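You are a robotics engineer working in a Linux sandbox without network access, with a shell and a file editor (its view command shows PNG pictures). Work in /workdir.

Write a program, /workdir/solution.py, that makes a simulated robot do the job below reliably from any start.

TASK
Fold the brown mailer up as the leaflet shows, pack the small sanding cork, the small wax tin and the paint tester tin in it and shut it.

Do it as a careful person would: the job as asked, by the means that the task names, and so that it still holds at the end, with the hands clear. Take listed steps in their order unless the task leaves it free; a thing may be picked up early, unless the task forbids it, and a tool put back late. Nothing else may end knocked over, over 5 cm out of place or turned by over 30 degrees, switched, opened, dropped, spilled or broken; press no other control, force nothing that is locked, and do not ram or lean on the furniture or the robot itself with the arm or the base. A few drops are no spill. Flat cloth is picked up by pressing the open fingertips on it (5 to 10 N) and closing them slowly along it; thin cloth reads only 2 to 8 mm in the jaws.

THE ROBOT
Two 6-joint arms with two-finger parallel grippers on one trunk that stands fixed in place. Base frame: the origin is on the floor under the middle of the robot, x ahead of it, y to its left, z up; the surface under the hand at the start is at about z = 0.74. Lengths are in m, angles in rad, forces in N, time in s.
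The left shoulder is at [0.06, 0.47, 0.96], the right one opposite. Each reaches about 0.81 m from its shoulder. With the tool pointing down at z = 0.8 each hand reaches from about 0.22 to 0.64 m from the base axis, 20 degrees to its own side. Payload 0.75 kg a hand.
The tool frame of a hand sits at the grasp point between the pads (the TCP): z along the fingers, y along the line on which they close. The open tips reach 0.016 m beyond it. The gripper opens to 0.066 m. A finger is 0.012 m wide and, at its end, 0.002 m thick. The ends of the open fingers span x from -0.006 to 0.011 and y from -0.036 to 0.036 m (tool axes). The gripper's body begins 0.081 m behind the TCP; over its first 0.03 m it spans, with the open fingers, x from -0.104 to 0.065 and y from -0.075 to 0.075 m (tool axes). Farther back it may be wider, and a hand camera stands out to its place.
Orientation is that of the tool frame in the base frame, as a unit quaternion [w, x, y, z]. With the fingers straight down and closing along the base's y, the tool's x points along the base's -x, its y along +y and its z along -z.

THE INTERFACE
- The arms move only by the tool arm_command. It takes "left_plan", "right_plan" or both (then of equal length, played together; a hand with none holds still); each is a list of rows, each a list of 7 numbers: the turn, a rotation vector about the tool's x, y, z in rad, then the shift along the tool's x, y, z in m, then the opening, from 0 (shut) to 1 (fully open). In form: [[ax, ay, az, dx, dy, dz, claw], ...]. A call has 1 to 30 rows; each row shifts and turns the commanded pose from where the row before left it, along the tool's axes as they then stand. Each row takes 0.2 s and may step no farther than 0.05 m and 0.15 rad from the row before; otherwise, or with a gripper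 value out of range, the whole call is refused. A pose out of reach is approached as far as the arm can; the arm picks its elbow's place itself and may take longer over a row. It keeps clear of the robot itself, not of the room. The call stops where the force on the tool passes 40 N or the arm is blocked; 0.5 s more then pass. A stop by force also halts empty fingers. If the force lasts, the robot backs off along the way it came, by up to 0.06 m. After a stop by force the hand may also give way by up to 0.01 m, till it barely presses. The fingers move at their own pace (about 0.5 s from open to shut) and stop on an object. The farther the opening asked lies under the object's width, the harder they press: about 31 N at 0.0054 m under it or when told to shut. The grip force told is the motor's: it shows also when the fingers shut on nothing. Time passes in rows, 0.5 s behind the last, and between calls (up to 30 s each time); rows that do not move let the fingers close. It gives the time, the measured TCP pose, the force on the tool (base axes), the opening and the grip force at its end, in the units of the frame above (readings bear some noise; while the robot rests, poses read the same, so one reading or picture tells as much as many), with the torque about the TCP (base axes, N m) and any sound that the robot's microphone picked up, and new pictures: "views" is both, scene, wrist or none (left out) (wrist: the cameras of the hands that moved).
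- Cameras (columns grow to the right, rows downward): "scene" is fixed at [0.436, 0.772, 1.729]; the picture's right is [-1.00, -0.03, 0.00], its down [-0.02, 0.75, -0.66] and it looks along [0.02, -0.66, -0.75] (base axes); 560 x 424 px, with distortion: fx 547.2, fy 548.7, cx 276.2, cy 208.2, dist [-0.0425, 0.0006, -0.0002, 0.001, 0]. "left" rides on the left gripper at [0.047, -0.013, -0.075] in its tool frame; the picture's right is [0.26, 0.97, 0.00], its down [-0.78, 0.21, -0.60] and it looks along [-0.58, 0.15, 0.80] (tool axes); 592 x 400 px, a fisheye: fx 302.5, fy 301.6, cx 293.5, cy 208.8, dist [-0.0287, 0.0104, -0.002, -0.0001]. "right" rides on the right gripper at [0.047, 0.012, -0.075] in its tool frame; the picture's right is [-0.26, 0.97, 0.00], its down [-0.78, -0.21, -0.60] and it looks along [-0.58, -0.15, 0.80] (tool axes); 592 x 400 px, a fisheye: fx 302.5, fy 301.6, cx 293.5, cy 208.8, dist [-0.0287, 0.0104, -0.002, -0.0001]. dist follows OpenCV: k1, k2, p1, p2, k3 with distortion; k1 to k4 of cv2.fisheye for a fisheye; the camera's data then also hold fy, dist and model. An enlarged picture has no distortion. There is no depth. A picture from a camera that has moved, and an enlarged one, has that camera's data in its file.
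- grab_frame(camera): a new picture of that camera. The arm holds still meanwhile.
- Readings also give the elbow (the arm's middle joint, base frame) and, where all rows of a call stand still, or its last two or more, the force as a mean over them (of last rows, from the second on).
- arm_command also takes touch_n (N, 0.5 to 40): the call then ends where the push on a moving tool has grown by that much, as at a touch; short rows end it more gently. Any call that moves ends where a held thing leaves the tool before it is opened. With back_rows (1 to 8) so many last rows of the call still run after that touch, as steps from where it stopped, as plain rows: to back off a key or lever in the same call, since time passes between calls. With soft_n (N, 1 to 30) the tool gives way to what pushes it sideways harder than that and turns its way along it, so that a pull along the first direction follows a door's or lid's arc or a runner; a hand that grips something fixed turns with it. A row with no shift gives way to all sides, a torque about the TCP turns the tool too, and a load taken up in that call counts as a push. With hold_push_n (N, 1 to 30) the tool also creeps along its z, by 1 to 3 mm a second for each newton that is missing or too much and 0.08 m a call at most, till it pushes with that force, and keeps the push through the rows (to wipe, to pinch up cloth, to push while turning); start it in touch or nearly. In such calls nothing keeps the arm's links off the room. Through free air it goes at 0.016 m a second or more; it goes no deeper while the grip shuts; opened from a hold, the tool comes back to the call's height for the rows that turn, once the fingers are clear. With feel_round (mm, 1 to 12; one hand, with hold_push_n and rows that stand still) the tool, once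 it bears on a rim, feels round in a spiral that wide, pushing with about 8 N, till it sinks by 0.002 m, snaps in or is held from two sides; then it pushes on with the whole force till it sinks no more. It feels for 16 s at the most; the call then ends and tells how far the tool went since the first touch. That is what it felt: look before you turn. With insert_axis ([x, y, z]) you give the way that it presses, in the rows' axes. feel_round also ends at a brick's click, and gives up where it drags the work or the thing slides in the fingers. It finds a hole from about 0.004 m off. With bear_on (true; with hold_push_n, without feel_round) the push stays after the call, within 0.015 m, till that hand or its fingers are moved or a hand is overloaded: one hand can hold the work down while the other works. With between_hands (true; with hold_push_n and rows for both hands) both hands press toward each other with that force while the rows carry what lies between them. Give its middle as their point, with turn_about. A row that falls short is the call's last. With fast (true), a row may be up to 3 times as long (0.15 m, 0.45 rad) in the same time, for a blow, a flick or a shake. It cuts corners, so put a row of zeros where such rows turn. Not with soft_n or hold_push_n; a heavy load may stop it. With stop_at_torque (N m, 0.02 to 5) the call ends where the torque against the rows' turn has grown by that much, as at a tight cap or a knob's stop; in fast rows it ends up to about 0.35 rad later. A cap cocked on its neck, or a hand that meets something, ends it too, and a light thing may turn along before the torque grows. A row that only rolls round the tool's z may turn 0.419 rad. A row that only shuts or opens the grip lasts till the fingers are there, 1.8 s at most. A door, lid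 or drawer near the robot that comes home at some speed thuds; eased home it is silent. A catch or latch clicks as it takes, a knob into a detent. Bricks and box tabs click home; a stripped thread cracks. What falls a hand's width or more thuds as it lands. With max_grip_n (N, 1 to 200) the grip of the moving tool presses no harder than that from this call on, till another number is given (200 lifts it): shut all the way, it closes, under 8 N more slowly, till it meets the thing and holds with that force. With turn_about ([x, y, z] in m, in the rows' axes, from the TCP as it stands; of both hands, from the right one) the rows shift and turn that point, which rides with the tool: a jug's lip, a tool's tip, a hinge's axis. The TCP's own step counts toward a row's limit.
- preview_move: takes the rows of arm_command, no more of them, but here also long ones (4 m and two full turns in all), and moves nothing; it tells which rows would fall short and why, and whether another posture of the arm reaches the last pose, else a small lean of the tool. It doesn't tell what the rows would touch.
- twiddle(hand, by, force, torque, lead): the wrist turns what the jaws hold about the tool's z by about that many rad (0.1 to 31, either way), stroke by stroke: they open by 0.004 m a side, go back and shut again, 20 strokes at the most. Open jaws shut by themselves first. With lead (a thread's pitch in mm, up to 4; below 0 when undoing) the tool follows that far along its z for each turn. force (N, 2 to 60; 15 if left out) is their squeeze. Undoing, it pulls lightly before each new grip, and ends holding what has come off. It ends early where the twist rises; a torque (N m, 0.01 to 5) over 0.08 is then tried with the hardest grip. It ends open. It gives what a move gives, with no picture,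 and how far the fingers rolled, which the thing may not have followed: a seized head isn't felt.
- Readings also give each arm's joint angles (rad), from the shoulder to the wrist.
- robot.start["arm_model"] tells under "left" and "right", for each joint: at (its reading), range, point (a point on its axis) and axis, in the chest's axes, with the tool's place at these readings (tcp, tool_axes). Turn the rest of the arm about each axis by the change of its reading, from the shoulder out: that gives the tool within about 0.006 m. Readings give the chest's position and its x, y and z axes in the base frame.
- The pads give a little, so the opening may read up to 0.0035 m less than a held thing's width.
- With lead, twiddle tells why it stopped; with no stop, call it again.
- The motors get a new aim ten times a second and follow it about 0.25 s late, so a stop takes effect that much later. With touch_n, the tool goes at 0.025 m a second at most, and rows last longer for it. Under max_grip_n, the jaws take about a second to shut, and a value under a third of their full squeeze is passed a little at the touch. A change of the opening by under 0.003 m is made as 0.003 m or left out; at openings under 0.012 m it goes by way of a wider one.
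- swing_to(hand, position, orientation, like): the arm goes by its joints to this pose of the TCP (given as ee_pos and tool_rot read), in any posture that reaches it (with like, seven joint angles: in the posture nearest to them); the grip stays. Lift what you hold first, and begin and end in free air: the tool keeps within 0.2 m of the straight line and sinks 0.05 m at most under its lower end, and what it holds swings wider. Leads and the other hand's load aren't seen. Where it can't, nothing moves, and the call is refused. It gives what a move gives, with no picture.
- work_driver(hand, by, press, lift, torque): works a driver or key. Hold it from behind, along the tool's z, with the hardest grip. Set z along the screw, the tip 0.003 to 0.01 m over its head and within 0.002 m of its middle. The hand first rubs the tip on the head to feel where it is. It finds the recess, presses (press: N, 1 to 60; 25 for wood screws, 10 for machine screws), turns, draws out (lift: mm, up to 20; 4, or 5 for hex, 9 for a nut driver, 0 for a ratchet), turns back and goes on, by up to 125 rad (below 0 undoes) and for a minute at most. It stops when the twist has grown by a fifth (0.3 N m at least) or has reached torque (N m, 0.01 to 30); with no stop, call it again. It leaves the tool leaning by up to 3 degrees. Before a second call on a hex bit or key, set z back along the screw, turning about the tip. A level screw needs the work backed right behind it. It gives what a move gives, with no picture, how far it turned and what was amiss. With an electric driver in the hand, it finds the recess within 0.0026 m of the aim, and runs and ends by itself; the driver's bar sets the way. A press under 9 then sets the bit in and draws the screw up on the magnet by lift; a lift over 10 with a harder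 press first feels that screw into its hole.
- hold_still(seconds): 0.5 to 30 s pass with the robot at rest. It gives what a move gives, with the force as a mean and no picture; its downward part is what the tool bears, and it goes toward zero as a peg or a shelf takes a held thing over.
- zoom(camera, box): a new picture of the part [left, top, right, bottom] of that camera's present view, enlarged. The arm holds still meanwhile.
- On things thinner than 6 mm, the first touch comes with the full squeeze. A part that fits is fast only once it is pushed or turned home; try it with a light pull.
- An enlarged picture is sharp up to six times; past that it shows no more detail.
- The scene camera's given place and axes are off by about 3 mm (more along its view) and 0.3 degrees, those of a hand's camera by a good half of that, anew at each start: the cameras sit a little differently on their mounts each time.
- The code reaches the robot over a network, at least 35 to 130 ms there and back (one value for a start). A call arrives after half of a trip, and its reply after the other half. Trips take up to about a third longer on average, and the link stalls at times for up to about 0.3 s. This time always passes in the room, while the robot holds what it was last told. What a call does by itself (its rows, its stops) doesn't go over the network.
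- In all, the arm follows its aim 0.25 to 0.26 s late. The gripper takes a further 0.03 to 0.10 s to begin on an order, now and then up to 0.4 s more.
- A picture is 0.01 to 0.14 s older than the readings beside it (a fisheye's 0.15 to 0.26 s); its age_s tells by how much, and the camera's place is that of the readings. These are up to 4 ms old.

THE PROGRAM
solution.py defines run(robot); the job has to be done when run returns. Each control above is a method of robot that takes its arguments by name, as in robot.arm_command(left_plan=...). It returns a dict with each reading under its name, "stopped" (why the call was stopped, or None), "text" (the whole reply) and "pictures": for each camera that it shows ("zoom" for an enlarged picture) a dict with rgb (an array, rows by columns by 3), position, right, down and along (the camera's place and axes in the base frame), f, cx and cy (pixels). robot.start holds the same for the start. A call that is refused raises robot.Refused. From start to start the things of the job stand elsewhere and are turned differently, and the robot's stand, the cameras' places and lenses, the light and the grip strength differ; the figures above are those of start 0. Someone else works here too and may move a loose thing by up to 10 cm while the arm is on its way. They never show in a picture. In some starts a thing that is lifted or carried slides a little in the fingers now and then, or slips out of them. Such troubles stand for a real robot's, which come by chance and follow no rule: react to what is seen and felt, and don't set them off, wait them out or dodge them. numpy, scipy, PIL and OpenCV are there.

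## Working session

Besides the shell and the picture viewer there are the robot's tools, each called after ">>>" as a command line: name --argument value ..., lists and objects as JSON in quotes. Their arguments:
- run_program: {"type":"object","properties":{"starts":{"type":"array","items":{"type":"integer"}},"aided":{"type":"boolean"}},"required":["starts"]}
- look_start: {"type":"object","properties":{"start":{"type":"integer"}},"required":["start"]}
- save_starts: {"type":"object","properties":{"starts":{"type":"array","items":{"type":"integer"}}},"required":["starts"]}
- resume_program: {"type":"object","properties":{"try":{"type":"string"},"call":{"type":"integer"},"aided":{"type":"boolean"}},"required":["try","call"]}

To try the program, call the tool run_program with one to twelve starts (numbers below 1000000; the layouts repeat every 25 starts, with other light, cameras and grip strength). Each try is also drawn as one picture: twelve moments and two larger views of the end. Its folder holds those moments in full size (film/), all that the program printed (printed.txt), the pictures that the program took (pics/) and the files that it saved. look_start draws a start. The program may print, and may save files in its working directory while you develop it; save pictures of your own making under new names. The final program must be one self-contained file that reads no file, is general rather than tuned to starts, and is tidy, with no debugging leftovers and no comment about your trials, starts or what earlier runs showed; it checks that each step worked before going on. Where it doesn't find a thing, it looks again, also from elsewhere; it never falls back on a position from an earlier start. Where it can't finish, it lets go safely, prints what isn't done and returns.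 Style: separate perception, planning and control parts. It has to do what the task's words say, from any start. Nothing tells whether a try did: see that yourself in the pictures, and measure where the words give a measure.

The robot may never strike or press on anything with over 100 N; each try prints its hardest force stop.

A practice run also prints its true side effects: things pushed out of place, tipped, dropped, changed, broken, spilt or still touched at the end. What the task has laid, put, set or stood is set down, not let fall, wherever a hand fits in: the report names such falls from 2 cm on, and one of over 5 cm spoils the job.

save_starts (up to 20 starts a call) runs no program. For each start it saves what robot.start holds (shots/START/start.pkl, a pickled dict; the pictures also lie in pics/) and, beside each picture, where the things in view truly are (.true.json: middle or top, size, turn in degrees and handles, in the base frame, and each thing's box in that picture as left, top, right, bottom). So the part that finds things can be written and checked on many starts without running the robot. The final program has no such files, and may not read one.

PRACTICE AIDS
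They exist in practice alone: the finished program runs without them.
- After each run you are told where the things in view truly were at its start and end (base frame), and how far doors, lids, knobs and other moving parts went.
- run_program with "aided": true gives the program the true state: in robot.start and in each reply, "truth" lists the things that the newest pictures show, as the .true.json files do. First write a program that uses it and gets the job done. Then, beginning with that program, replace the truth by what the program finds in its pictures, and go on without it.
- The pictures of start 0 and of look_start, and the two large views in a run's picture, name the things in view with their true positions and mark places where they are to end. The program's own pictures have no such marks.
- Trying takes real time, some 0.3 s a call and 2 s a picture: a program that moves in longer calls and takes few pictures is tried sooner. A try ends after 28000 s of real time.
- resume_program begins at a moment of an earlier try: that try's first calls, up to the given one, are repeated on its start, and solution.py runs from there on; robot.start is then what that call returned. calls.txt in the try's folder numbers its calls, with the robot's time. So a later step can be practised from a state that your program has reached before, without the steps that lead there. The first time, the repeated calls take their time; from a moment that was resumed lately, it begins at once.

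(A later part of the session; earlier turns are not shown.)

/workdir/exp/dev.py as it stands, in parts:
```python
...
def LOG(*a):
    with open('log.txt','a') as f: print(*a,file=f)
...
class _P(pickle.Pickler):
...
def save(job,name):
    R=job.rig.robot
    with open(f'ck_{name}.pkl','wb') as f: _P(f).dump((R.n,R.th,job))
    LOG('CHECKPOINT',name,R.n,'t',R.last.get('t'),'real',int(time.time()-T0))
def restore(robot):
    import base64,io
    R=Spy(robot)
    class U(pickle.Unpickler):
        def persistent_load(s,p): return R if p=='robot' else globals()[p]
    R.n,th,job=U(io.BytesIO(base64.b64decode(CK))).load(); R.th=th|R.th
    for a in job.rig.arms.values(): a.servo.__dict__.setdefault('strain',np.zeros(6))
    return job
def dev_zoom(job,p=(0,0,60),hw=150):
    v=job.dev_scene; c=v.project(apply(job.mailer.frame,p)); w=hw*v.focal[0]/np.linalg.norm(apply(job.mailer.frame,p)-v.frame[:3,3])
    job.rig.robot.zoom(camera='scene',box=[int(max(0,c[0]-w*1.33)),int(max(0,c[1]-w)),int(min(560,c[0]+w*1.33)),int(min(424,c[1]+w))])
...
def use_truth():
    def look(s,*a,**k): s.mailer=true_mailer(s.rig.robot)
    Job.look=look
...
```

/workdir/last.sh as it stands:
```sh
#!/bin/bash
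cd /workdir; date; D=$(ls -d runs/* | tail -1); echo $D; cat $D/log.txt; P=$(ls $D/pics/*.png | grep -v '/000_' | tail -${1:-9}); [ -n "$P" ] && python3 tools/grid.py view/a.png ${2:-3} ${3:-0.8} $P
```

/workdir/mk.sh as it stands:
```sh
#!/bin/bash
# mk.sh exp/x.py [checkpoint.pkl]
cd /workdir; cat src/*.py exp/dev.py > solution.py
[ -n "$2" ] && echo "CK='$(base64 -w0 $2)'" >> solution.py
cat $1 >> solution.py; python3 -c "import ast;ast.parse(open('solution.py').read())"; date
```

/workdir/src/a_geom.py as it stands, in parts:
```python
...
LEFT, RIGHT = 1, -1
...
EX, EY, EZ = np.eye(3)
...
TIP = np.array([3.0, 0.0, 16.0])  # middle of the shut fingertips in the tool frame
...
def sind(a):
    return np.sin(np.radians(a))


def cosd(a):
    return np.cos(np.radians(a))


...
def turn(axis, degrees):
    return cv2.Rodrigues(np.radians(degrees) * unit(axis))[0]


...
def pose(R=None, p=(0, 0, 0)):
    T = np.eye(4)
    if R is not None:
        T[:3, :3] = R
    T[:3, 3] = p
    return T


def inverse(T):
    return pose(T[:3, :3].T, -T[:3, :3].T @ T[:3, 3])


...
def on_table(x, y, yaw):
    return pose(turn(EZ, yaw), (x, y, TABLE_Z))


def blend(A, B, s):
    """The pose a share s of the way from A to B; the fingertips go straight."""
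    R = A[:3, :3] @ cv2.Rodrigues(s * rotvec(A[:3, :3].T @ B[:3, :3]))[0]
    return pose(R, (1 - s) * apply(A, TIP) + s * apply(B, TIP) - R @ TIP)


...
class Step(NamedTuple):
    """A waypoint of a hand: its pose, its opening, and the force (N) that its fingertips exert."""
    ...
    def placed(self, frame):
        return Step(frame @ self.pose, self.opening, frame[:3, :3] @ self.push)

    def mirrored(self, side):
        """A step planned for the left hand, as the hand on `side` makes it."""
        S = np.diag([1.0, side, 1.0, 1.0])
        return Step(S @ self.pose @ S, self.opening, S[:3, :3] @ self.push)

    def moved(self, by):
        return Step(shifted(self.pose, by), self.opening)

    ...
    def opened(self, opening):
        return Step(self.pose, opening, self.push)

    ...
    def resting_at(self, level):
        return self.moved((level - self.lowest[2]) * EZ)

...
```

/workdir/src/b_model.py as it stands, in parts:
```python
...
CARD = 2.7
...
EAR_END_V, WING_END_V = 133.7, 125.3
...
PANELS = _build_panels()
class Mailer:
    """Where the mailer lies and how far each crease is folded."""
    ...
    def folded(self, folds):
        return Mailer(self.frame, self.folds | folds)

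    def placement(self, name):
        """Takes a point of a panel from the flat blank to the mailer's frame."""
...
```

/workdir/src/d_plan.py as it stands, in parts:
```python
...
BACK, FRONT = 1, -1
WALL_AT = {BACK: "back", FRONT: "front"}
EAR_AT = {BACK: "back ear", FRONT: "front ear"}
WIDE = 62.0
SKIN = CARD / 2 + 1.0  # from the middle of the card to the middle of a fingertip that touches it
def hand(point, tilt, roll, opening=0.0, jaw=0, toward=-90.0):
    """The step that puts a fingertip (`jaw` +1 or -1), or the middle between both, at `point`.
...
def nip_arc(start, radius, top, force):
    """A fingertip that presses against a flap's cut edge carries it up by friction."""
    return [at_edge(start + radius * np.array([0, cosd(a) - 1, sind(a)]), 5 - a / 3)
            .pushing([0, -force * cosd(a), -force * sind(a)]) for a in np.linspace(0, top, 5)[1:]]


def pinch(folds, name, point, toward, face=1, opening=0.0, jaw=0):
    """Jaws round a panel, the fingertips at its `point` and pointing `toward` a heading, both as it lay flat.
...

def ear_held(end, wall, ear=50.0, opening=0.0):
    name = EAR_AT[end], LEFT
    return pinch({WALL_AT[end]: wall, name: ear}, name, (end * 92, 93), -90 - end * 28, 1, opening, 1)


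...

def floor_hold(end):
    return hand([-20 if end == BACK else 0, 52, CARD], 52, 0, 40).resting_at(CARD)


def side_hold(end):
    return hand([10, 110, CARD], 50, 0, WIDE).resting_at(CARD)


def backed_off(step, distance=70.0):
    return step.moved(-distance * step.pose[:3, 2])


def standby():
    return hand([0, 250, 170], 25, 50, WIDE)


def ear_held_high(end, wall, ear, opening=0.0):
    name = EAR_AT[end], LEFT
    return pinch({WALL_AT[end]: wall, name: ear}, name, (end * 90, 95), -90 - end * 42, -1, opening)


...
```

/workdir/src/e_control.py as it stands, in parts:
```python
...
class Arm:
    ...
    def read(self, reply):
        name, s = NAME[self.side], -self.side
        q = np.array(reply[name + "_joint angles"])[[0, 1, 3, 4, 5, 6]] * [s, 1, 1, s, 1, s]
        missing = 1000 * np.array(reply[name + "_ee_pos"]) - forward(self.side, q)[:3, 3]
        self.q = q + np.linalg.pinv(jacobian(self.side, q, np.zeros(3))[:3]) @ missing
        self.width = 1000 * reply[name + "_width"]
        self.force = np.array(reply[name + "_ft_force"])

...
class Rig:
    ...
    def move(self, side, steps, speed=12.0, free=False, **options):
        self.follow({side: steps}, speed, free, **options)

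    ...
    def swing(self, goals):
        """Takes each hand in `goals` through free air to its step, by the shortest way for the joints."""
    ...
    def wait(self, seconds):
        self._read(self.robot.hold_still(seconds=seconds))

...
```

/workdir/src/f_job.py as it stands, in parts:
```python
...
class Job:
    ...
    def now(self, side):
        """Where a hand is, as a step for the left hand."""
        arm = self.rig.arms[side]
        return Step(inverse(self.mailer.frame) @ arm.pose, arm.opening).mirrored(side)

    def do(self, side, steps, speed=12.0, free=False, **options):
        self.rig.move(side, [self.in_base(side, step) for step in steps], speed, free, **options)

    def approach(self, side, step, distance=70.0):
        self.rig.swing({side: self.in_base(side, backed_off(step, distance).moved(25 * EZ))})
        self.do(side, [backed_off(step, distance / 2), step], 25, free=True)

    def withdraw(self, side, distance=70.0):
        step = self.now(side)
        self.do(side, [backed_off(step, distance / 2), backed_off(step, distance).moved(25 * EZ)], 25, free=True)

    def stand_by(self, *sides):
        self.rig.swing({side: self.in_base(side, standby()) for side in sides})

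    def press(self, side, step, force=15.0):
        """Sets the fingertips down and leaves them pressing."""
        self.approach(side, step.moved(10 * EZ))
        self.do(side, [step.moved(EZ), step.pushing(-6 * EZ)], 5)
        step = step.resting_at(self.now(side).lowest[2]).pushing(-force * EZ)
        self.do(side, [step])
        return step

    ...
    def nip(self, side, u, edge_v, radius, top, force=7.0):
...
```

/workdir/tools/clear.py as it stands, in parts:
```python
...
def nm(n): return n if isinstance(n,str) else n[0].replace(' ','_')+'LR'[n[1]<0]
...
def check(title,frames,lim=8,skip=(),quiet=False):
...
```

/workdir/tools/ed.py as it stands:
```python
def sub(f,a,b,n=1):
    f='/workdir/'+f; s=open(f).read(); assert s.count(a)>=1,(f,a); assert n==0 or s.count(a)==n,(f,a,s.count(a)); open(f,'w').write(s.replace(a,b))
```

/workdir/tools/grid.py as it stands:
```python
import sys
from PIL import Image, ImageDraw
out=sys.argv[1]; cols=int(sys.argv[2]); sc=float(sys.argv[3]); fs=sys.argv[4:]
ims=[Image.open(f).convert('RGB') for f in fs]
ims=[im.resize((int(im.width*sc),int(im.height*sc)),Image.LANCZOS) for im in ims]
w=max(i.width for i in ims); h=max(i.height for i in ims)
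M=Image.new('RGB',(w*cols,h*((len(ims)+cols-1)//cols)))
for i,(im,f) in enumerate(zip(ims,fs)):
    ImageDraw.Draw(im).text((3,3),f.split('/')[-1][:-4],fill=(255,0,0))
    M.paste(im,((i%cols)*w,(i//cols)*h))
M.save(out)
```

```bash
cd /workdir && python3 - <<'E'
exec(open('tools/ed.py').read())
s=open('src/d_plan.py').read()
a=s.index('def ear_held('); b=s.index('def floor_hold')
s=s[:a]+'''def ear_held_low(end, wall, ear=50.0, opening=0.0):
    name = EAR_AT[end], LEFT
    return pinch({WALL_AT[end]: wall, name: ear}, name, (end * 92, 94), -118 if end == BACK else -75, 1, opening, 1)


def under_ear(end):
    """The outer jaw slides under a raised ear as a wedge, and the jaws shut on it."""
    slide = [hand([end * u, v, z], 58, 90, WIDE, 1) for u, v, z in ((82, 146, 12), (82, 141, 3), (84, 124, 3), (90, 102, 5))]
    return slide + [ear_held_low(end, 0, 45, WIDE)] + [ear_held_low(end, 0, 50, w) for w in (50, 40, 30, 20, 10, 0, 0)]


def wall_raised(end, angles):
    return [ear_held_low(end, a, np.interp(a, [0, 60], [50, 40 if end == BACK else 60])) for a in angles]


def ear_held(end, wall, ear=None, opening=0.0):
    """A grip on an ear by which its wall can be bent right over: the ear is turned so that the hand stays aloft."""
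    name = EAR_AT[end], LEFT
    if ear is None:
        ear = np.interp(wall, [75, 90, 105, 135, 150, 170], [30, 15, -15, -22, -30, -43])
    return pinch({WALL_AT[end]: wall, name: ear}, name, (end * 86, 102), -90 - end * 39, -end, opening)


'''+s[b:]
s=s[:s.index('def ear_held_high')]
open('src/d_plan.py','w').write(s)
E
cat > tools/c2.py <<'E'
exec(open('/workdir/tools/clear.py').read())
end=FRONT; M=on_table(440,0,0); W=WALL_AT[end]; E=(EAR_AT[end],LEFT); m=Mailer(M,{'back':86}); sk=('floor',W,nm(E))
hold=floor_hold(end).mirrored(RIGHT).placed(M)
check('nip',[(m.folded({E:a}),{LEFT:s.placed(M),RIGHT:hold}) for a,s in zip((9,18,27,36),nip_arc(np.array([end*78,135,1]),49,36,5))],skip=sk)
check('under',[(m.folded({E:e}),{LEFT:s.placed(M),RIGHT:hold}) for e,s in zip([11,11,11,25,45]+[50]*7,under_ear(end))],skip=sk)
A=np.arange(0,66,13); check('up',[(m.folded({E:np.interp(a,[0,60],[50,60]),W:a}),{LEFT:s.placed(M),RIGHT:hold}) for a,s in zip(A,wall_raised(end,A))],skip=sk)
s=ear_held(end,28,25,36); check('app',[(m.folded({E:25,W:28}),{LEFT:backed_off(s,d).placed(M)}) for d in (70,50,30,15,0)],skip=sk)
E
python3 tools/c2.py
cat > exp/e14.py <<'E'
def overbend(j,end,top,hold,mid,fin):
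    f=j.mailer.folds; W=WALL_AT[end]; M0=j.mailer.frame
    s=ear_held(end,f[W],f[EAR_AT[end],RIGHT],36); j.approach(RIGHT,s); j.do(RIGHT,[s.opened(0)])
    loc=lambda a,M: ear_held(end,a).mirrored(RIGHT).placed(inverse(M0)@M).mirrored(RIGHT)
    A=np.linspace(f[W],top,11)[1:]
    for B in (A[:4],A[4:8],A[8:]): j.do(RIGHT,[loc(a,blend(M0,mid,np.interp(a,[60,120],[0,1]))) for a in B])
    dev_zoom(j)
    if hold: j.rig.wait(hold)
    j.do(RIGHT,[loc(a,mid) for a in (150,135,120,105,90,82)]); j.do(RIGHT,[loc(82,fin)])
    j.do(RIGHT,[j.now(RIGHT).opened(36)]); j.withdraw(RIGHT,80); j.look()
def run(robot):
    use_truth(); j=restore(robot); j.look(); j.stand_by(LEFT)
    overbend(j,BACK,166,0,on_table(380,0,12),on_table(440,0,0)); j.stand_by(LEFT,RIGHT); dev_zoom(j); save(j,'back2')
    j.press(LEFT,floor_hold(FRONT),20); j.look()
    for i in range(4):
        j.nip(RIGHT,-78,EAR_END_V,49,36); j.look()
        if j.mailer.folds['front ear',RIGHT]>6: break
    j.withdraw(RIGHT)
    s=under_ear(FRONT); j.approach(RIGHT,s[0]); j.do(RIGHT,s[1:4],8); j.do(RIGHT,s[4:])
    j.do(RIGHT,wall_raised(FRONT,(15,30,45,65))); j.do(RIGHT,wall_raised(FRONT,(45,30))); j.do(RIGHT,[j.now(RIGHT).opened(36)]); j.withdraw(RIGHT); j.withdraw(LEFT,100); j.look(); save(j,'front1')
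    overbend(j,FRONT,166,0,on_table(440,0,0),on_table(420,0,0)); j.stand_by(LEFT,RIGHT); dev_zoom(j); save(j,'front2')
E
./mk.sh exp/e14.py runs/023_start19/ck_back1.pkl
```

```text
## nip | L reach 505 q345 [ -2.  50. -55.]..[  5.  64. -49.] | R reach 461 q345 [  85.   41. -127.]..[  85.   41. -127.]
    Rrail/wingR 2@0
## under | L reach 363 q345 [-137.   17.   62.]..[-102.   50.   81.] | R reach 461 q345 [  85.   41. -127.]..[  85.   41. -127.]
    Lfing+/front_earL -1@10, Lfing-/front_earL -1@10, Rrail/wingR 2@0, Lfing+/table 5@1
## up | L reach 538 q345 [-136.   21.  -35.]..[-47.  86.  81.] | R reach 461 q345 [  85.   41. -127.]..[  85.   41. -127.]
    Lfing+/front_earL -1@1, Lfing-/front_earL -1@2, Lrail/wingL 1@5, Rrail/wingR 2@0, Lrail/lid 5@5, Lbody/wingL 6@5, Ld405/table 8@5
## app | L reach 314 q345 [-159.   38.   72.]..[-155.   39.   73.]
    
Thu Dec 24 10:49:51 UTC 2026
```

```bash
cd /workdir && python3 - <<'E'
exec(open('tools/ed.py').read())
sub('src/d_plan.py','hand([-20 if end == BACK else 0, 52, CARD], 52, 0, 40)','hand([-18, 56, CARD], 54, 0, 40)')
sub('src/d_plan.py','[50, 40 if end == BACK else 60]','[50, 40 if end == BACK else 30]')
sub('tools/c2.py','[50,60]','[50,30]')
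sub('tools/c2.py','np.arange(0,66,13)','np.arange(0,61,10)')
E
python3 tools/c2.py | sed -n 5,6p; sed -i 's/else 30\]/else 48]/' src/d_plan.py; sed -i 's/\[50,30\]/[50,48]/' tools/c2.py;  python3 tools/c2.py | sed -n 5,6p; sed -i 's/else -75, 1/else -70, 1/' src/d_plan.py;  python3 tools/c2.py
```

```text
## up | L reach 432 q345 [-136.   21.   -9.]..[-80.  63.  81.] | R reach 443 q345 [  92.   42. -134.]..[  92.   42. -134.]
    Ld405/table -13@6, Lfing+/front_earL -1@4, Lfing-/front_earL -1@3, Ld405/innerL 1@6, Rfing+/front_earR 4@6, Rcam/innerR 5@0, Rfing+/front 7@6, Rcam/table 8@0, Rfing+/floor 8@0, Rrail/wingR 8@0
## up | L reach 488 q345 [-136.   21.  -25.]..[-58.  71.  81.] | R reach 443 q345 [  92.   42. -134.]..[  92.   42. -134.]
    Lfing-/front_earL -1@3, Lfing+/front_earL -1@5, Rfing+/front_earR 4@6, Ld405/innerL 4@6, Rcam/innerR 5@0, Rfing+/front 7@6, Ld405/table 7@6, Rcam/table 8@0, Rfing+/floor 8@0, Rrail/wingR 8@0
## nip | L reach 505 q345 [ -2.  50. -55.]..[  5.  64. -49.] | R reach 443 q345 [  92.   42. -134.]..[  92.   42. -134.]
    Rcam/innerR 5@0, Rcam/table 8@0, Rfing+/floor 8@0, Rfing+/front 8@0, Rrail/wingR 8@0
## under | L reach 363 q345 [-158.   18.   62.]..[-102.   50.  100.] | R reach 443 q345 [  92.   42. -134.]..[  92.   42. -134.]
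    Lfing-/front_earL -1@10, Lfing+/front_earL -1@10, Lfing+/table 5@1, Rcam/innerR 5@0, Rcam/table 8@0, Rfing+/floor 8@0, Rfing+/front 8@0, Rrail/wingR 8@0
## up | L reach 477 q345 [-158.   19.  -26.]..[-57.  66. 100.] | R reach 443 q345 [  92.   42. -134.]..[  92.   42. -134.]
    Lfing-/front_earL -1@3, Lfing+/front_earL -1@1, Rfing+/front_earR 4@6, Rcam/innerR 5@0, Rfing+/front 7@6, Rcam/table 8@0, Rfing+/floor 8@0, Rrail/wingR 8@0
## app | L reach 314 q345 [-159.   38.   72.]..[-155.   39.   73.]
    
```

```bash
cd /workdir && sed -i 's/hand(\[-18, 56, CARD\], 54, 0, 40)/hand([-16, 56, CARD], 53, 0, 36)/' src/d_plan.py && sed -i 's/(15,30,45,65)/(15,30,45,58)/; s/FRONT,(45,30)/FRONT,(42,25)/' exp/e14.py && ./mk.sh exp/e14.py runs/023_start19/ck_back1.pkl
```

```text
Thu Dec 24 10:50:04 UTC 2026
```

>>> resume_program --try "023_start19" --call 67 --aided true

```text
start 19: the program crashed; ended at 132 s after 12 calls; force stops 0; side effects: none; picture: runs/025_start19/film.png
truly, at the start (base frame, m): brown mailer middle [0.297, -0.059, 0.741], turned -90.0 degrees; small sanding cork middle [0.324, 0.331, 0.749], turned 111.0 degrees; brown mailer inside top [0.301, -0.059, 0.743], turned -90.0 degrees; small wax tin middle [0.401, 0.208, 0.75], turned 74.0 degrees; paint tester tin middle [0.493, 0.274, 0.753], turned -133.0 degrees; brown mailer back wall middle [0.38, -0.059, 0.741], turned to -0.0 degrees (shut 90.0, open 0.0); brown mailer left back ear middle [0.378, 0.05, 0.741], turned to 0.0 degrees (shut 90.0, open 0.0); brown mailer left outer wall middle [0.296, 0.058, 0.741], turned to -0.0 degrees (shut 90.0, open 0.0); brown mailer left wall top middle [0.296, 0.091, 0.741], turned to 0.0 degrees (shut 90.0, open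 0.0); brown mailer lid middle [0.461, -0.059, 0.741], turned to -0.0 degrees (shut 90.0, open 0.0); brown mailer left lid wing middle [0.461, 0.04, 0.741], turned to 0.0 degrees (shut 90.0, open 0.0); brown mailer front wall middle [0.214, -0.059, 0.741], turned to -0.0 degrees (shut 90.0, open 0.0); brown mailer left inner wall middle [0.296, 0.123, 0.741], turned to 0.0 degrees (shut 90.0, open 0.0); brown mailer left front ear middle [0.215, 0.049, 0.741], turned to -0.0 degrees (shut 90.0, open 0.0); brown mailer right back ear middle [0.378, -0.167, 0.741], turned to 0.0 degrees (shut 90.0, open 0.0); brown mailer right outer wall middle [0.297, -0.177, 0.741], turned to -0.0 degrees (shut 90.0, open 0.0)
truly, at the end (base frame, m): brown mailer middle [0.49, 0.023, 0.741], turned -117.0 degrees; small sanding cork middle [0.324, 0.331, 0.749], turned 111.0 degrees; brown mailer inside top [0.493, 0.022, 0.743], turned -117.0 degrees; small wax tin middle [0.401, 0.208, 0.75], turned 74.0 degrees; paint tester tin middle [0.493, 0.274, 0.753], turned -133.0 degrees; brown mailer right lid wing middle [0.519, -0.101, 0.849], turned to 0.3 degrees (shut 90.0, open 0.0); brown mailer right back ear middle [0.497, -0.102, 0.768], turned to -3.1 degrees (shut 90.0, open 0.0); brown mailer right inner wall middle [0.408, -0.139, 0.744], turned to 1.1 degrees (shut 90.0, open 0.0); brown mailer right wall top middle [0.422, -0.11, 0.742], turned to 1.1 degrees (shut 90.0, open 0.0); brown mailer right outer wall middle [0.437, -0.081, 0.742], turned to 0.5 degrees (shut 90.0, open 0.0); brown mailer lid middle [0.563, -0.014, 0.848], turned to 1.1 degrees (shut 90.0, open 0.0); brown mailer tuck flap middle [0.58, -0.022, 0.923], turned to -0.0 degrees (shut 90.0,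 open 0.0); brown mailer back wall middle [0.545, -0.004, 0.77], turned to 74.6 degrees (shut 90.0, open 0.0); brown mailer right front ear middle [0.368, -0.037, 0.743], turned to 1.4 degrees (shut 90.0, open 0.0); brown mailer left front ear middle [0.466, 0.157, 0.742], turned to 0.1 degrees (shut 90.0, open 0.0); brown mailer front wall middle [0.416, 0.061, 0.742], turned to 0.9 degrees (shut 90.0, open 0.0)
truly, parts that move: brown mailer back wall turns from 90 (shut) to 0 (open) degrees: -0 at the start, -0 to 142.8 on the way, 74.6 at the end; brown mailer left back ear turns from 90 (shut) to 0 (open) degrees: 0 at the start, -1.1 to 0.1 on the way, -1.1 at the end; brown mailer left outer wall turns from 90 (shut) to 0 (open) degrees: -0 at the start, -0 to 0.2 on the way, 0.2 at the end; brown mailer left wall top turns from 90 (shut) to 0 (open) degrees: 0 at the start, 0 to 0 on the way, 0 at the end; brown mailer lid turns from 90 (shut) to 0 (open) degrees: -0 at the start, -0.4 to 1.8 on the way, 1.1 at the end; brown mailer left lid wing turns from 90 (shut) to 0 (open) degrees: 0 at the start, 0 to 0 on the way, 0 at the end; brown mailer front wall turns from 90 (shut) to 0 (open) degrees: -0 at the start, -0 to 2.5 on the way, 0.9 at the end; brown mailer left inner wall turns from 90 (shut) to 0 (open) degrees: 0 at the start, 0 to 0 on the way, 0 at the end
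Traceback (most recent call last):
  File "solution.py", line 765, in run
    overbend(j,BACK,166,0,on_table(380,0,12),on_table(440,0,0)); j.stand_by(LEFT,RIGHT); dev_zoom(j); save(j,'back2')
                                                                 ~~~~~~~~~~^^^^^^^^^^^^
  File "solution.py", line 613, in stand_by
    self.rig.swing({side: self.in_base(side, standby()) for side in sides})
    ~~~~~~~~~~~~~~^^^^^^^^^^^^^^^^^^^^^^^^^^^^^^^^^^^^^^^^^^^^^^^^^^^^^^^^^
  File "solution.py", line 545, in swing
    ways[side] = np.array([arm.servo.aim + arm.offsets, arm.joints_for(step.pose)])
                                                        ~~~~~~~~~~~~~~^^^^^^^^^^^
  File "solution.py", line 493, in joints_for
    raise Trouble(f"the {NAME[self.side]} hand cannot reach {np.round(T[:3, 3])}")
<run_path>.Trouble: the left hand cannot reach [608. 249. 925.]
```

```bash
cd /workdir && ./last.sh 6 2 0.8
```

```text
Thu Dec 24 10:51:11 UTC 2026
runs/025_start19
70 r [ 76 100  25] miss [ 0.6 -1.   0. ] f [0.  0.2 0.5] w36 back=34 beR=25 box [0.317, -0.009, 0.741] -89.0 0
71 r [ 76 100  25] miss [ 1.1 -1.8  0.3] f [-0.1  0.5  0.5] w2 beR=23 box [0.317, -0.01, 0.742] -89.0 0
72 r [87 93 34] miss [-1.8 -2.2  0.8] f [-0.1  1.1 -1.1] w2 front=1 back=85 beR=16 box [0.344, -0.002, 0.743] -85.0 1
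73 r [116  84  27] miss [ 0.7 -1.6  1.8] f [ 2.3 -2.1 -2. ] w2 back=136 beR=-22 box [0.374, -0.003, 0.742] -75.0 1
74 r [107  83  20] miss [ 6.6 -1.9 10. ] f [  6.7  -7.5 -10.4] w6 front=2 back=143 lid=2 beR=-24 wR=1 box [0.37, -0.002, 0.744] -72.0 2
76 r [133  81  34] miss [2.5 0.4 1.1] f [ 0.5 -1.1 -2.1] w2 front=1 back=82 feR=2 beR=-5 oR=5 tR=4 iR=2 box [0.429, 0.03, 0.765] -107.0 11
77 r [173  95  34] miss [ 0.1 -0.1 -0.1] f [-1.5  1.4  1.7] w2 beL=-1 beR=-7 tR=3 box [0.496, 0.021, 0.762] -122.0 10
78 r [173  95  34] miss [ 1.1 -0.2  0.9] f [-1.7  1.3  0.1] w36 back=75 beR=-3 oR=0 tR=1 iR=1 box [0.49, 0.023, 0.741] -117.0 0
79 r [156 151 113] miss [ 1.3 -0.6  0.7] f [-1.9  1.4 -0.2] w36  
```

```bash
cd /workdir
python3 - <<'E'
exec(open('tools/ed.py').read())
sub('src/d_plan.py','[75, 90, 105, 135, 150, 170], [30, 15, -15, -22, -30, -43]','[60, 80, 105, 135], [25, 12, -15, -20]')
sub('exp/e14.py',"""    for B in (A[:4],A[4:8],A[8:])""","    for B in (A[:5],A[5:])")
sub('exp/e14.py',"""    j.do(RIGHT,[loc(a,mid) for a in (150,135,120,105,90,82)]); j.do(RIGHT,[loc(82,fin)])""","""    j.do(RIGHT,[loc(a,mid) for a in (130,118,105)]+[loc(94,mid,-10),loc(84,mid,-5)]); j.do(RIGHT,[loc(84,fin,-5)])""")
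sub('exp/e14.py',"loc=lambda a,M: ear_held(end,a)","loc=lambda a,M,e=None: ear_held(end,a,e)")
sub('exp/e14.py',"166,0,","146,10,",2)
sub('exp/e14.py',"    dev_zoom(j)\n    if hold","    if hold")
E
./mk.sh exp/e14.py runs/023_start19/ck_back1.pkl
```

```text
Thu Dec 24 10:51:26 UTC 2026
```

>>> resume_program --try "023_start19" --call 67 --aided true

```text
start 19: the program ran to its end; ended at 216 s after 46 calls; force stops 0; side effects: none; picture: runs/026_start19/film.png
truly, at the start (base frame, m): brown mailer middle [0.297, -0.059, 0.741], turned -90.0 degrees; small sanding cork middle [0.324, 0.331, 0.749], turned 111.0 degrees; brown mailer inside top [0.301, -0.059, 0.743], turned -90.0 degrees; small wax tin middle [0.401, 0.208, 0.75], turned 74.0 degrees; paint tester tin middle [0.493, 0.274, 0.753], turned -133.0 degrees; brown mailer back wall middle [0.38, -0.059, 0.741], turned to -0.0 degrees (shut 90.0, open 0.0); brown mailer left back ear middle [0.378, 0.05, 0.741], turned to 0.0 degrees (shut 90.0, open 0.0); brown mailer left outer wall middle [0.296, 0.058, 0.741], turned to -0.0 degrees (shut 90.0, open 0.0); brown mailer left wall top middle [0.296, 0.091, 0.741], turned to 0.0 degrees (shut 90.0, open 0.0); brown mailer lid middle [0.461, -0.059, 0.741], turned to -0.0 degrees (shut 90.0, open 0.0); brown mailer left lid wing middle [0.461, 0.04, 0.741], turned to 0.0 degrees (shut 90.0, open 0.0); brown mailer front wall middle [0.214, -0.059, 0.741], turned to -0.0 degrees (shut 90.0, open 0.0); brown mailer left inner wall middle [0.296, 0.123, 0.741], turned to 0.0 degrees (shut 90.0, open 0.0); brown mailer left front ear middle [0.215, 0.049, 0.741], turned to -0.0 degrees (shut 90.0, open 0.0); brown mailer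 right back ear middle [0.378, -0.167, 0.741], turned to 0.0 degrees (shut 90.0, open 0.0); brown mailer right outer wall middle [0.297, -0.177, 0.741], turned to -0.0 degrees (shut 90.0, open 0.0)
truly, at the end (base frame, m): brown mailer middle [0.424, 0.0, 0.747], turned -92.0 degrees; small sanding cork middle [0.324, 0.331, 0.749], turned 111.0 degrees; brown mailer inside top [0.428, 0.0, 0.748], turned -92.0 degrees; small wax tin middle [0.4, 0.216, 0.75], turned 74.0 degrees; paint tester tin middle [0.493, 0.274, 0.753], turned -133.0 degrees; brown mailer left inner wall middle [0.43, 0.181, 0.759], turned to 1.9 degrees (shut 90.0, open 0.0); brown mailer right lid wing middle [0.501, -0.104, 0.849], turned to 0.0 degrees (shut 90.0, open 0.0); brown mailer left lid wing middle [0.507, 0.092, 0.857], turned to 0.0 degrees (shut 90.0, open 0.0); brown mailer right inner wall middle [0.419, -0.181, 0.744], turned to 0.8 degrees (shut 90.0, open 0.0); brown mailer left wall top middle [0.429, 0.15, 0.755], turned to 2.0 degrees (shut 90.0, open 0.0); brown mailer right wall top middle [0.42, -0.149, 0.743], turned to 1.0 degrees (shut 90.0, open 0.0); brown mailer left front ear middle [0.371, 0.11, 0.78], turned to -0.5 degrees (shut 90.0, open 0.0); brown mailer left back ear middle [0.489, 0.106, 0.776], turned to -0.7 degrees (shut 90.0, open 0.0); brown mailer left outer wall middle [0.428, 0.118, 0.752], turned to 2.0 degrees (shut 90.0, open 0.0); brown mailer right front ear middle [0.363, -0.107, 0.772], turned to -2.7 degrees (shut 90.0, open 0.0); brown mailer right back ear middle [0.48, -0.111, 0.768], turned to 3.0 degrees (shut 90.0, open 0.0)
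truly, parts that move: brown mailer back wall turns from 90 (shut) to 0 (open) degrees: -0 at the start, -0 to 140 on the way, 81.2 at the end; brown mailer left back ear turns from 90 (shut) to 0 (open) degrees: 0 at the start, -0.8 to 0.1 on the way, -0.7 at the end; brown mailer left outer wall turns from 90 (shut) to 0 (open) degrees: -0 at the start, -0 to 2.6 on the way, 2 at the end; brown mailer left wall top turns from 90 (shut) to 0 (open) degrees: 0 at the start, 0 to 10.3 on the way, 2 at the end; brown mailer lid turns from 90 (shut) to 0 (open) degrees: -0 at the start, -0.4 to 0.3 on the way, 0.3 at the end; brown mailer left lid wing turns from 90 (shut) to 0 (open) degrees: 0 at the start, 0 to 0 on the way, 0 at the end; brown mailer front wall turns from 90 (shut) to 0 (open) degrees: -0 at the start, -0 to 141.4 on the way, 81.5 at the end; brown mailer left inner wall turns from 90 (shut) to 0 (open) degrees: 0 at the start, 0 to 8.7 on the way, 1.9 at the end
```

```bash
cd /workdir && ./last.sh 6 2 0.8
```

```text
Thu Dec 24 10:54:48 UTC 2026
runs/026_start19
70 r [ 76 100  25] miss [ 0.4 -0.8 -0.4] f [-0.1  0.4  0.8] w36 back=34 beR=25 box [0.317, -0.009, 0.741] -89.0 0
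71 r [ 76 100  25] miss [ 1.1 -2.1  0.5] f [-0.3  0.7  0. ] w2 beR=23 box [0.317, -0.01, 0.742] -89.0 0
72 r [95 92 33] miss [-1.1 -2.1  1.4] f [ 1.3 -0.7 -2.5] w2 front=1 back=88 beR=3 box [0.343, -0.008, 0.742] -81.0 0
73 r [113  85  24] miss [ 2.5 -0.9  2.9] f [ 2.1 -2.5 -3.8] w3 back=139 beR=-15 box [0.371, -0.006, 0.742] -72.0 1
75 r [140  81  33] miss [ 2.6 -1.   3.7] f [ 1.  -1.3 -2.2] w2 back=86 feR=1 beR=4 oR=3 tR=4 box [0.37, -0.012, 0.759] -68.0 8
76 r [180  96  33] miss [-0.1 -3.   3. ] f [ 1.  -0.1 -0.6] w2 back=85 tR=3 box [0.426, -0.007, 0.757] -81.0 7
77 r [180  93  36] miss [1.1 0.4 0.8] f [ 0.4 -0.5  0.1] w36 back=81 iL=2 beR=3 tR=1 box [0.427, -0.008, 0.746] -82.0 2
78 r [191 156 111] miss [ 1.3 -0.4  0.2] f [-0.7  0.4  0. ] w36 tL=2 
CHECKPOINT back2 80 t None real 56
82 l [-16  56  17] miss [-0.3  0.3 -0. ] f [-0.2  0.5  0.8] w36 oL=2 
83 l [-16  56   7] miss [-0.7 -0.4 -0.6] f [ 0.8 -0.8 -5.4] w36 tL=10 iL=9 oR=1 box [0.427, -0.008, 0.741] -82.0 0
84 l [-16  56   6] miss [-2.1  0.1 -0.2] f [  3.8  -5.5 -21.6] w36  
86 r [-78 107  13] miss [1.2 0.8 0.4] f [ 1.9 -1.8 -4.9] w62  
87 r [-78 107   3] miss [ 2.4 -0.5  1.8] f [ 0.2 -0.7 -9. ] w62  
88 r [-78 107   5] miss [ 1.7 -1.   0.2] f [-0.8  0.6 -1.4] w62  
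89 r [-78 103   5] miss [-1.  -1.1  0.8] f [  1.2  -6.8 -10.4] w64  
90 r [-78  93  27] miss [-0.8  0.7 -1.8] f [ 0.5 -4.7  1.8] w64 front=0 feR=35 
91 r [-79 108  36] miss [ 0.9 -0.  -0.1] f [-0.1  0.1  0. ] w62 feR=12 
92 r [-77 101 130] miss [ 0.1 -0.2  0.2] f [ 0.8 -0.5 -1.1] w62  
94 r [-82 129  39] miss [ 0.  -0.9  0.8] f [-0.   0.5  0.4] w62  
95 r [-90  85  32] miss [0.8 0.2 0.4] f [ 0.2 -0.5 -0.4] w62 feR=23 
96 r [-92  91   8] miss [ 1.5 -0.1  0.8] f [ 0.1 -0.5 -2.5] w2 front=4 feR=48 box [0.427, -0.007, 0.741] -82.0 0
97 r [-68  91  37] miss [-1.7 -4.2 -0.8] f [-0.8  2.6  3.3] w2 front=54 box [0.426, -0.007, 0.741] -82.0 0
98 r [-86  91  24] miss [-1.4 -1.9 -2.3] f [0.3 0.7 2.3] w2 front=22 box [0.426, -0.008, 0.742] -82.0 0
99 r [-87  89  21] miss [-0.   0.1  0.1] f [ 0.8 -0.8 -0.5] w36 feR=25 box [0.426, -0.008, 0.741] -82.0 0
100 r [-87 132 102] miss [0.7 0.2 0. ] f [ 0.9 -1.2 -2.5] w36 feR=24 
101 l [-18 136  92] miss [ 0.1 -1.3  1.4] f [ 0.9 -0.9 -1. ] w36 tL=3 iL=2 box [0.425, -0.004, 0.745] -82.0 2
CHECKPOINT front1 101 t 181.9 real 115
103 r [-81 101  20] miss [-0.5  0.3 -0.2] f [ 3.6 -3.5 -4.3] w36  
104 r [-81 101  20] miss [ 1.6  1.  -0. ] f [-0.7  0.1 -0.7] w2  box [0.426, -0.004, 0.746] -82.0 2
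105 r [-54  98  33] miss [-0.3 -2.7  2.3] f [ 1.7 -0.7 -3. ] w2 front=78 feR=8 oR=2 box [0.429, 0.002, 0.747] -84.0 3
106 r [-29  94  24] miss [ 0.3 -3.6  4.3] f [ 0.9  0.2 -1.2] w2 front=140 feL=-4 oL=1 iL=1 feR=-21 box [0.439, 0.003, 0.747] -88.0 3
108 r [-57  91  33] miss [1.2 0.5 0.3] f [-0.9  0.7  2.2] w2 front=82 feL=-0 oL=2 tL=4 iL=3 feR=-6 box [0.439, 0.003, 0.746] -89.0 2
109 r [-77  88  33] miss [ 1.5  0.2 -0. ] f [ 1.5 -1.9 -1.9] w2 tL=2 iL=2 feR=-3 box [0.425, 0.001, 0.747] -92.0 3
110 r [-75  88  33] miss [ 0.2 -0.7  0.8] f [ 1.  -0.9 -1.8] w36  box [0.424, 0.0, 0.747] -92.0 3
111 r [-94 148 108] miss [-0.2 -0.5 -1.2] f [-1.1  1.1  0.3] w36  
CHECKPOINT front2 113 t None real 164
```

View /workdir/view/a.png

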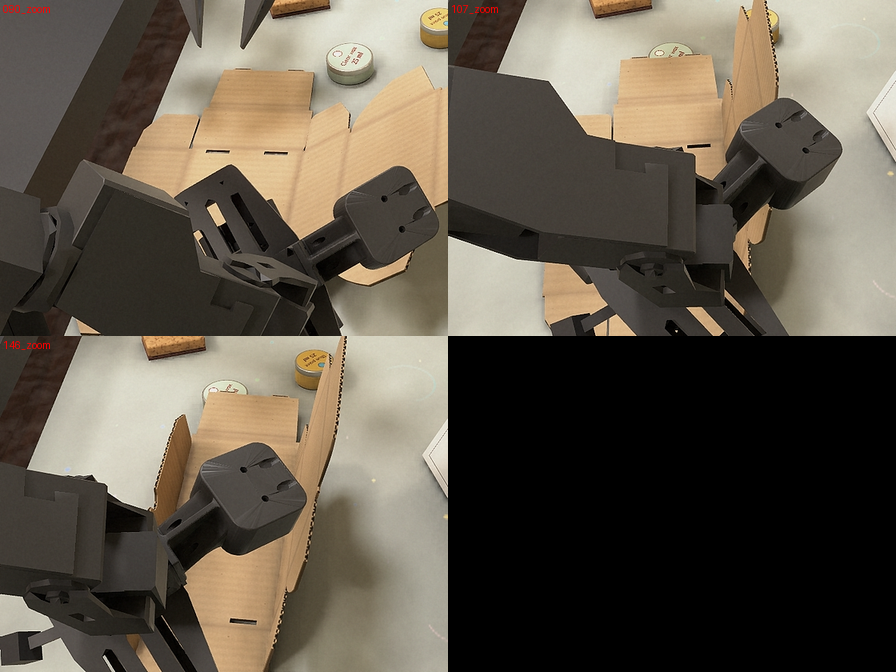

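```bash
cd /workdir
cat >> src/d_plan.py <<'E'
def crimp(folds, name, along, toward, radius=22.0):
    """One jaw sweeps a flap round from behind; then both press it flat on the panel that bears it."""
    panel = PANELS[name]
    foot = panel.hinge + along * np.abs(panel.axis)
    face = -1 if name[0] == "front ear" else 1

    def sweep(angle, opening):
        step = pinch({}, "floor", (foot + (radius * cosd(angle) + SKIN * sind(angle)) * panel.outward)[:2], toward, face, opening)
        step = step.moved((radius * sind(angle) - SKIN * cosd(angle) - opening / 2 - 1) * EZ)
        return step.placed(Mailer(None, folds).placement(panel.parent))

    angles = np.linspace(min(folds[name] - 30, 60), 120, 6)
    return ([sweep(a, max(radius * sind(min(a, 90)) + 12, 14)) for a in angles]
            + [sweep(140, 22), sweep(157, 14), sweep(172, 7).opened(0)])


def at_thing(place, tilt, opening):
    """Jaws round a thing whose frame is `place`; they close along its y."""
    R = turn(EY, -tilt) @ turn(EX, 180)
    return Step(place @ pose(R, -R @ TIP), opening).resting_at(place[2, 3] + 4)


E
cat > tools/c2.py <<'E'
exec(open('/workdir/tools/clear.py').read())
M=on_table(420,0,0); m=Mailer(M,{'back':82,'front':82}); hold=side_hold(1).mirrored(RIGHT).placed(M)
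for end in (FRONT,BACK):
    E=(EAR_AT[end],LEFT); S=crimp(m.folds,E,end*84,-90-end*31); A=[0,15,35,60,90,120,140,157,172]
    check('crimp',[(m,{LEFT:backed_off(S[0]).placed(M)})]+[(m.folded({E:a}),{LEFT:s.placed(M),RIGHT:hold}) for a,s in zip(A,S)],skip=(nm(E),'outerR'))
s=pinch(m.folds,'front',(-90,35),0,-1,30); check('carry',[(m,{LEFT:s.placed(M)})],skip=('front',))
E
sed -i 's/hand(\[10, 110, CARD\], 50, 0, WIDE)/hand([0, 135, CARD], 45, 0, 50)/' src/d_plan.py; python3 tools/c2.py
```

```text
## crimp | L reach 371 q345 [-118.   45.  163.]..[-108.   51.  170.] | R reach 409 q345 [  79.   40. -130.]..[  79.   40. -130.]
    Lfing+/front_earL -2@1, Lfing-/front -1@9, Lfing-/front_earL -1@9, Ltip-/front -1@9, Ltip+/front -0@9, Lfing+/front -0@9, Rtip+/topR 4@1, Rtip-/topR 5@1, Rfing+/topR 8@1, Rfing-/topR 8@1
## crimp | L reach 497 q345 [-81.  54. 116.]..[-73.  62. 120.] | R reach 409 q345 [  79.   40. -130.]..[  79.   40. -130.]
    Lfing-/back_earL -2@1, Lfing+/back -1@9, Lfing+/back_earL -1@9, Ltip+/back -1@9, Ltip-/back -0@9, Lfing-/back -0@9, Lfing+/wingL 0@9, Lfing-/wingL 2@9, Lfing+/lid 2@9, Lfing-/lid 2@9, Rtip+/topR 4@1, Rtip-/topR 5@1
## carry | L reach 516 q345 [ 8. 57. 28.]..[ 8. 57. 28.]
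    
```

```bash
cd /workdir && cat >> exp/dev.py <<'E'
THN={'cork':'small sanding cork','wax':'small wax tin','paint':'paint tester tin'}
def thing(j,n): t=j.rig.robot.th[THN[n]]; return t['centre'][0]*1000,t['centre'][1]*1000,t['yaw']
def carry_thing(j,side,A,B,w,tilt=0,up=60):
    a=at_thing(A,tilt,66); b=at_thing(B,tilt,0); r=j.rig
    r.swing({side:a.moved(70*EZ)}); r.move(side,[a],20,free=True); r.move(side,[a.opened(0)]); LOG('grip',r.arms[side].width)
    r.move(side,[a.opened(0).moved(up*EZ),b.moved(up*EZ)],30); r.move(side,[b.moved(12*EZ)],15); r.move(side,[b],6); LOG('down',r.arms[side].miss,r.arms[side].force)
    r.move(side,[b.opened(w+5)]); r.move(side,[b.opened(w+5).moved(up*EZ)],15,free=True)
def relocate(j,side,to):
    s=pinch(j.mailer.folds,'front',(-90,35),0,-1,30); j.approach(side,s); j.do(side,[s.opened(0)])
    j.rig.move(side,[s.opened(0).mirrored(side).placed(to)],15); j.look(); j.do(side,[j.now(side).opened(30)]); j.withdraw(side); j.look()
E
cat > exp/e15.py <<'E'
def run(robot):
    use_truth(); j=restore(robot); j.look()
    relocate(j,RIGHT,on_table(420,-50,0)); j.stand_by(RIGHT)
    x,y,_=thing(j,'wax'); carry_thing(j,LEFT,on_table(400,216,0),on_table(410,350,0),50)
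    j.stand_by(LEFT); relocate(j,RIGHT,on_table(435,0,0)); j.stand_by(RIGHT); save(j,'walls')
    for side in (RIGHT,LEFT):
        j.press(-side,side_hold(1),15); j.look()
        for end in (FRONT,BACK):
            S=crimp(j.mailer.folds,(EAR_AT[end],LEFT),end*84,-90-end*31); j.approach(side,S[0]); j.do(side,S[1:4]); j.do(side,S[4:7]); j.do(side,S[7:]); j.rig.wait(2)
            j.do(side,[S[7],S[6].opened(40)]); j.do(side,[S[6].opened(40).moved([0,15,45]),S[6].opened(40).moved([0,70,70])]); j.look()
        j.withdraw(-side); j.stand_by(LEFT,RIGHT)
    dev_zoom(j); save(j,'ears')
E
sed -i 's/hand(\[0, 250, 170\], 25, 50, WIDE)/hand([-30, 250, 150], 25, 40, WIDE)/' src/d_plan.py; ./mk.sh exp/e15.py runs/026_start19/ck_front2.pkl
```

```text
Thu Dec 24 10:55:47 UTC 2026
```

>>> resume_program --try "026_start19" --call 113 --aided true

```text
start 19: the program ran to its end; ended at 338 s after 68 calls; force stops 0; side effects: none; picture: runs/027_start19/film.png
truly, at the start (base frame, m): brown mailer middle [0.297, -0.059, 0.741], turned -90.0 degrees; small sanding cork middle [0.324, 0.331, 0.749], turned 111.0 degrees; brown mailer inside top [0.301, -0.059, 0.743], turned -90.0 degrees; small wax tin middle [0.401, 0.208, 0.75], turned 74.0 degrees; paint tester tin middle [0.493, 0.274, 0.753], turned -133.0 degrees; brown mailer back wall middle [0.38, -0.059, 0.741], turned to -0.0 degrees (shut 90.0, open 0.0); brown mailer left back ear middle [0.378, 0.05, 0.741], turned to 0.0 degrees (shut 90.0, open 0.0); brown mailer left outer wall middle [0.296, 0.058, 0.741], turned to -0.0 degrees (shut 90.0, open 0.0); brown mailer left wall top middle [0.296, 0.091, 0.741], turned to 0.0 degrees (shut 90.0, open 0.0); brown mailer lid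 middle [0.461, -0.059, 0.741], turned to -0.0 degrees (shut 90.0, open 0.0); brown mailer left lid wing middle [0.461, 0.04, 0.741], turned to 0.0 degrees (shut 90.0, open 0.0); brown mailer front wall middle [0.214, -0.059, 0.741], turned to -0.0 degrees (shut 90.0, open 0.0); brown mailer left inner wall middle [0.296, 0.123, 0.741], turned to 0.0 degrees (shut 90.0, open 0.0); brown mailer left front ear middle [0.215, 0.049, 0.741], turned to -0.0 degrees (shut 90.0, open 0.0); brown mailer right back ear middle [0.378, -0.167, 0.741], turned to 0.0 degrees (shut 90.0, open 0.0); brown mailer right outer wall middle [0.297, -0.177, 0.741], turned to -0.0 degrees (shut 90.0, open 0.0)
truly, at the end (base frame, m): brown mailer middle [0.42, -0.002, 0.742], turned -89.0 degrees; small sanding cork middle [0.324, 0.331, 0.749], turned 111.0 degrees; brown mailer inside top [0.424, -0.002, 0.743], turned -89.0 degrees; small wax tin middle [0.408, 0.349, 0.75], turned 74.0 degrees; paint tester tin middle [0.493, 0.274, 0.753], turned -133.0 degrees; brown mailer right inner wall middle [0.424, -0.184, 0.742], turned to 1.0 degrees (shut 90.0, open 0.0); brown mailer left inner wall middle [0.416, 0.179, 0.743], turned to 1.0 degrees (shut 90.0, open 0.0); brown mailer right lid wing middle [0.495, -0.099, 0.851], turned to 1.4 degrees (shut 90.0, open 0.0); brown mailer left lid wing middle [0.491, 0.098, 0.851], turned to 1.4 degrees (shut 90.0, open 0.0); brown mailer right wall top middle [0.423, -0.152, 0.742], turned to 0.4 degrees (shut 90.0, open 0.0); brown mailer left wall top middle [0.417, 0.148, 0.742], turned to 0.9 degrees (shut 90.0, open 0.0); brown mailer right front ear middle [0.367, -0.112, 0.769], turned to 3.8 degrees (shut 90.0, open 0.0); brown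 mailer left front ear middle [0.364, 0.105, 0.769], turned to 7.3 degrees (shut 90.0, open 0.0); brown mailer right outer wall middle [0.423, -0.12, 0.742], turned to -0.0 degrees (shut 90.0, open 0.0); brown mailer left outer wall middle [0.418, 0.115, 0.742], turned to 0.0 degrees (shut 90.0, open 0.0); brown mailer right back ear middle [0.48, -0.109, 0.769], turned to 3.0 degrees (shut 90.0, open 0.0)
truly, parts that move: brown mailer back wall turns from 90 (shut) to 0 (open) degrees: -0 at the start, -0 to 140 on the way, 103.8 at the end; brown mailer left back ear turns from 90 (shut) to 0 (open) degrees: 0 at the start, -0.8 to 20 on the way, 7 at the end; brown mailer left outer wall turns from 90 (shut) to 0 (open) degrees: -0 at the start, -1.4 to 2.6 on the way, 0 at the end; brown mailer left wall top turns from 90 (shut) to 0 (open) degrees: 0 at the start, 0 to 10.3 on the way, 0.9 at the end; brown mailer lid turns from 90 (shut) to 0 (open) degrees: -0 at the start, -0.4 to 0.3 on the way, -0.1 at the end; brown mailer left lid wing turns from 90 (shut) to 0 (open) degrees: 0 at the start, -0.7 to 1.4 on the way, 1.4 at the end; brown mailer front wall turns from 90 (shut) to 0 (open) degrees: -0 at the start, -0 to 141.4 on the way, 83.9 at the end; brown mailer left inner wall turns from 90 (shut) to 0 (open) degrees: 0 at the start, 0 to 8.7 on the way, 1 at the end
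```

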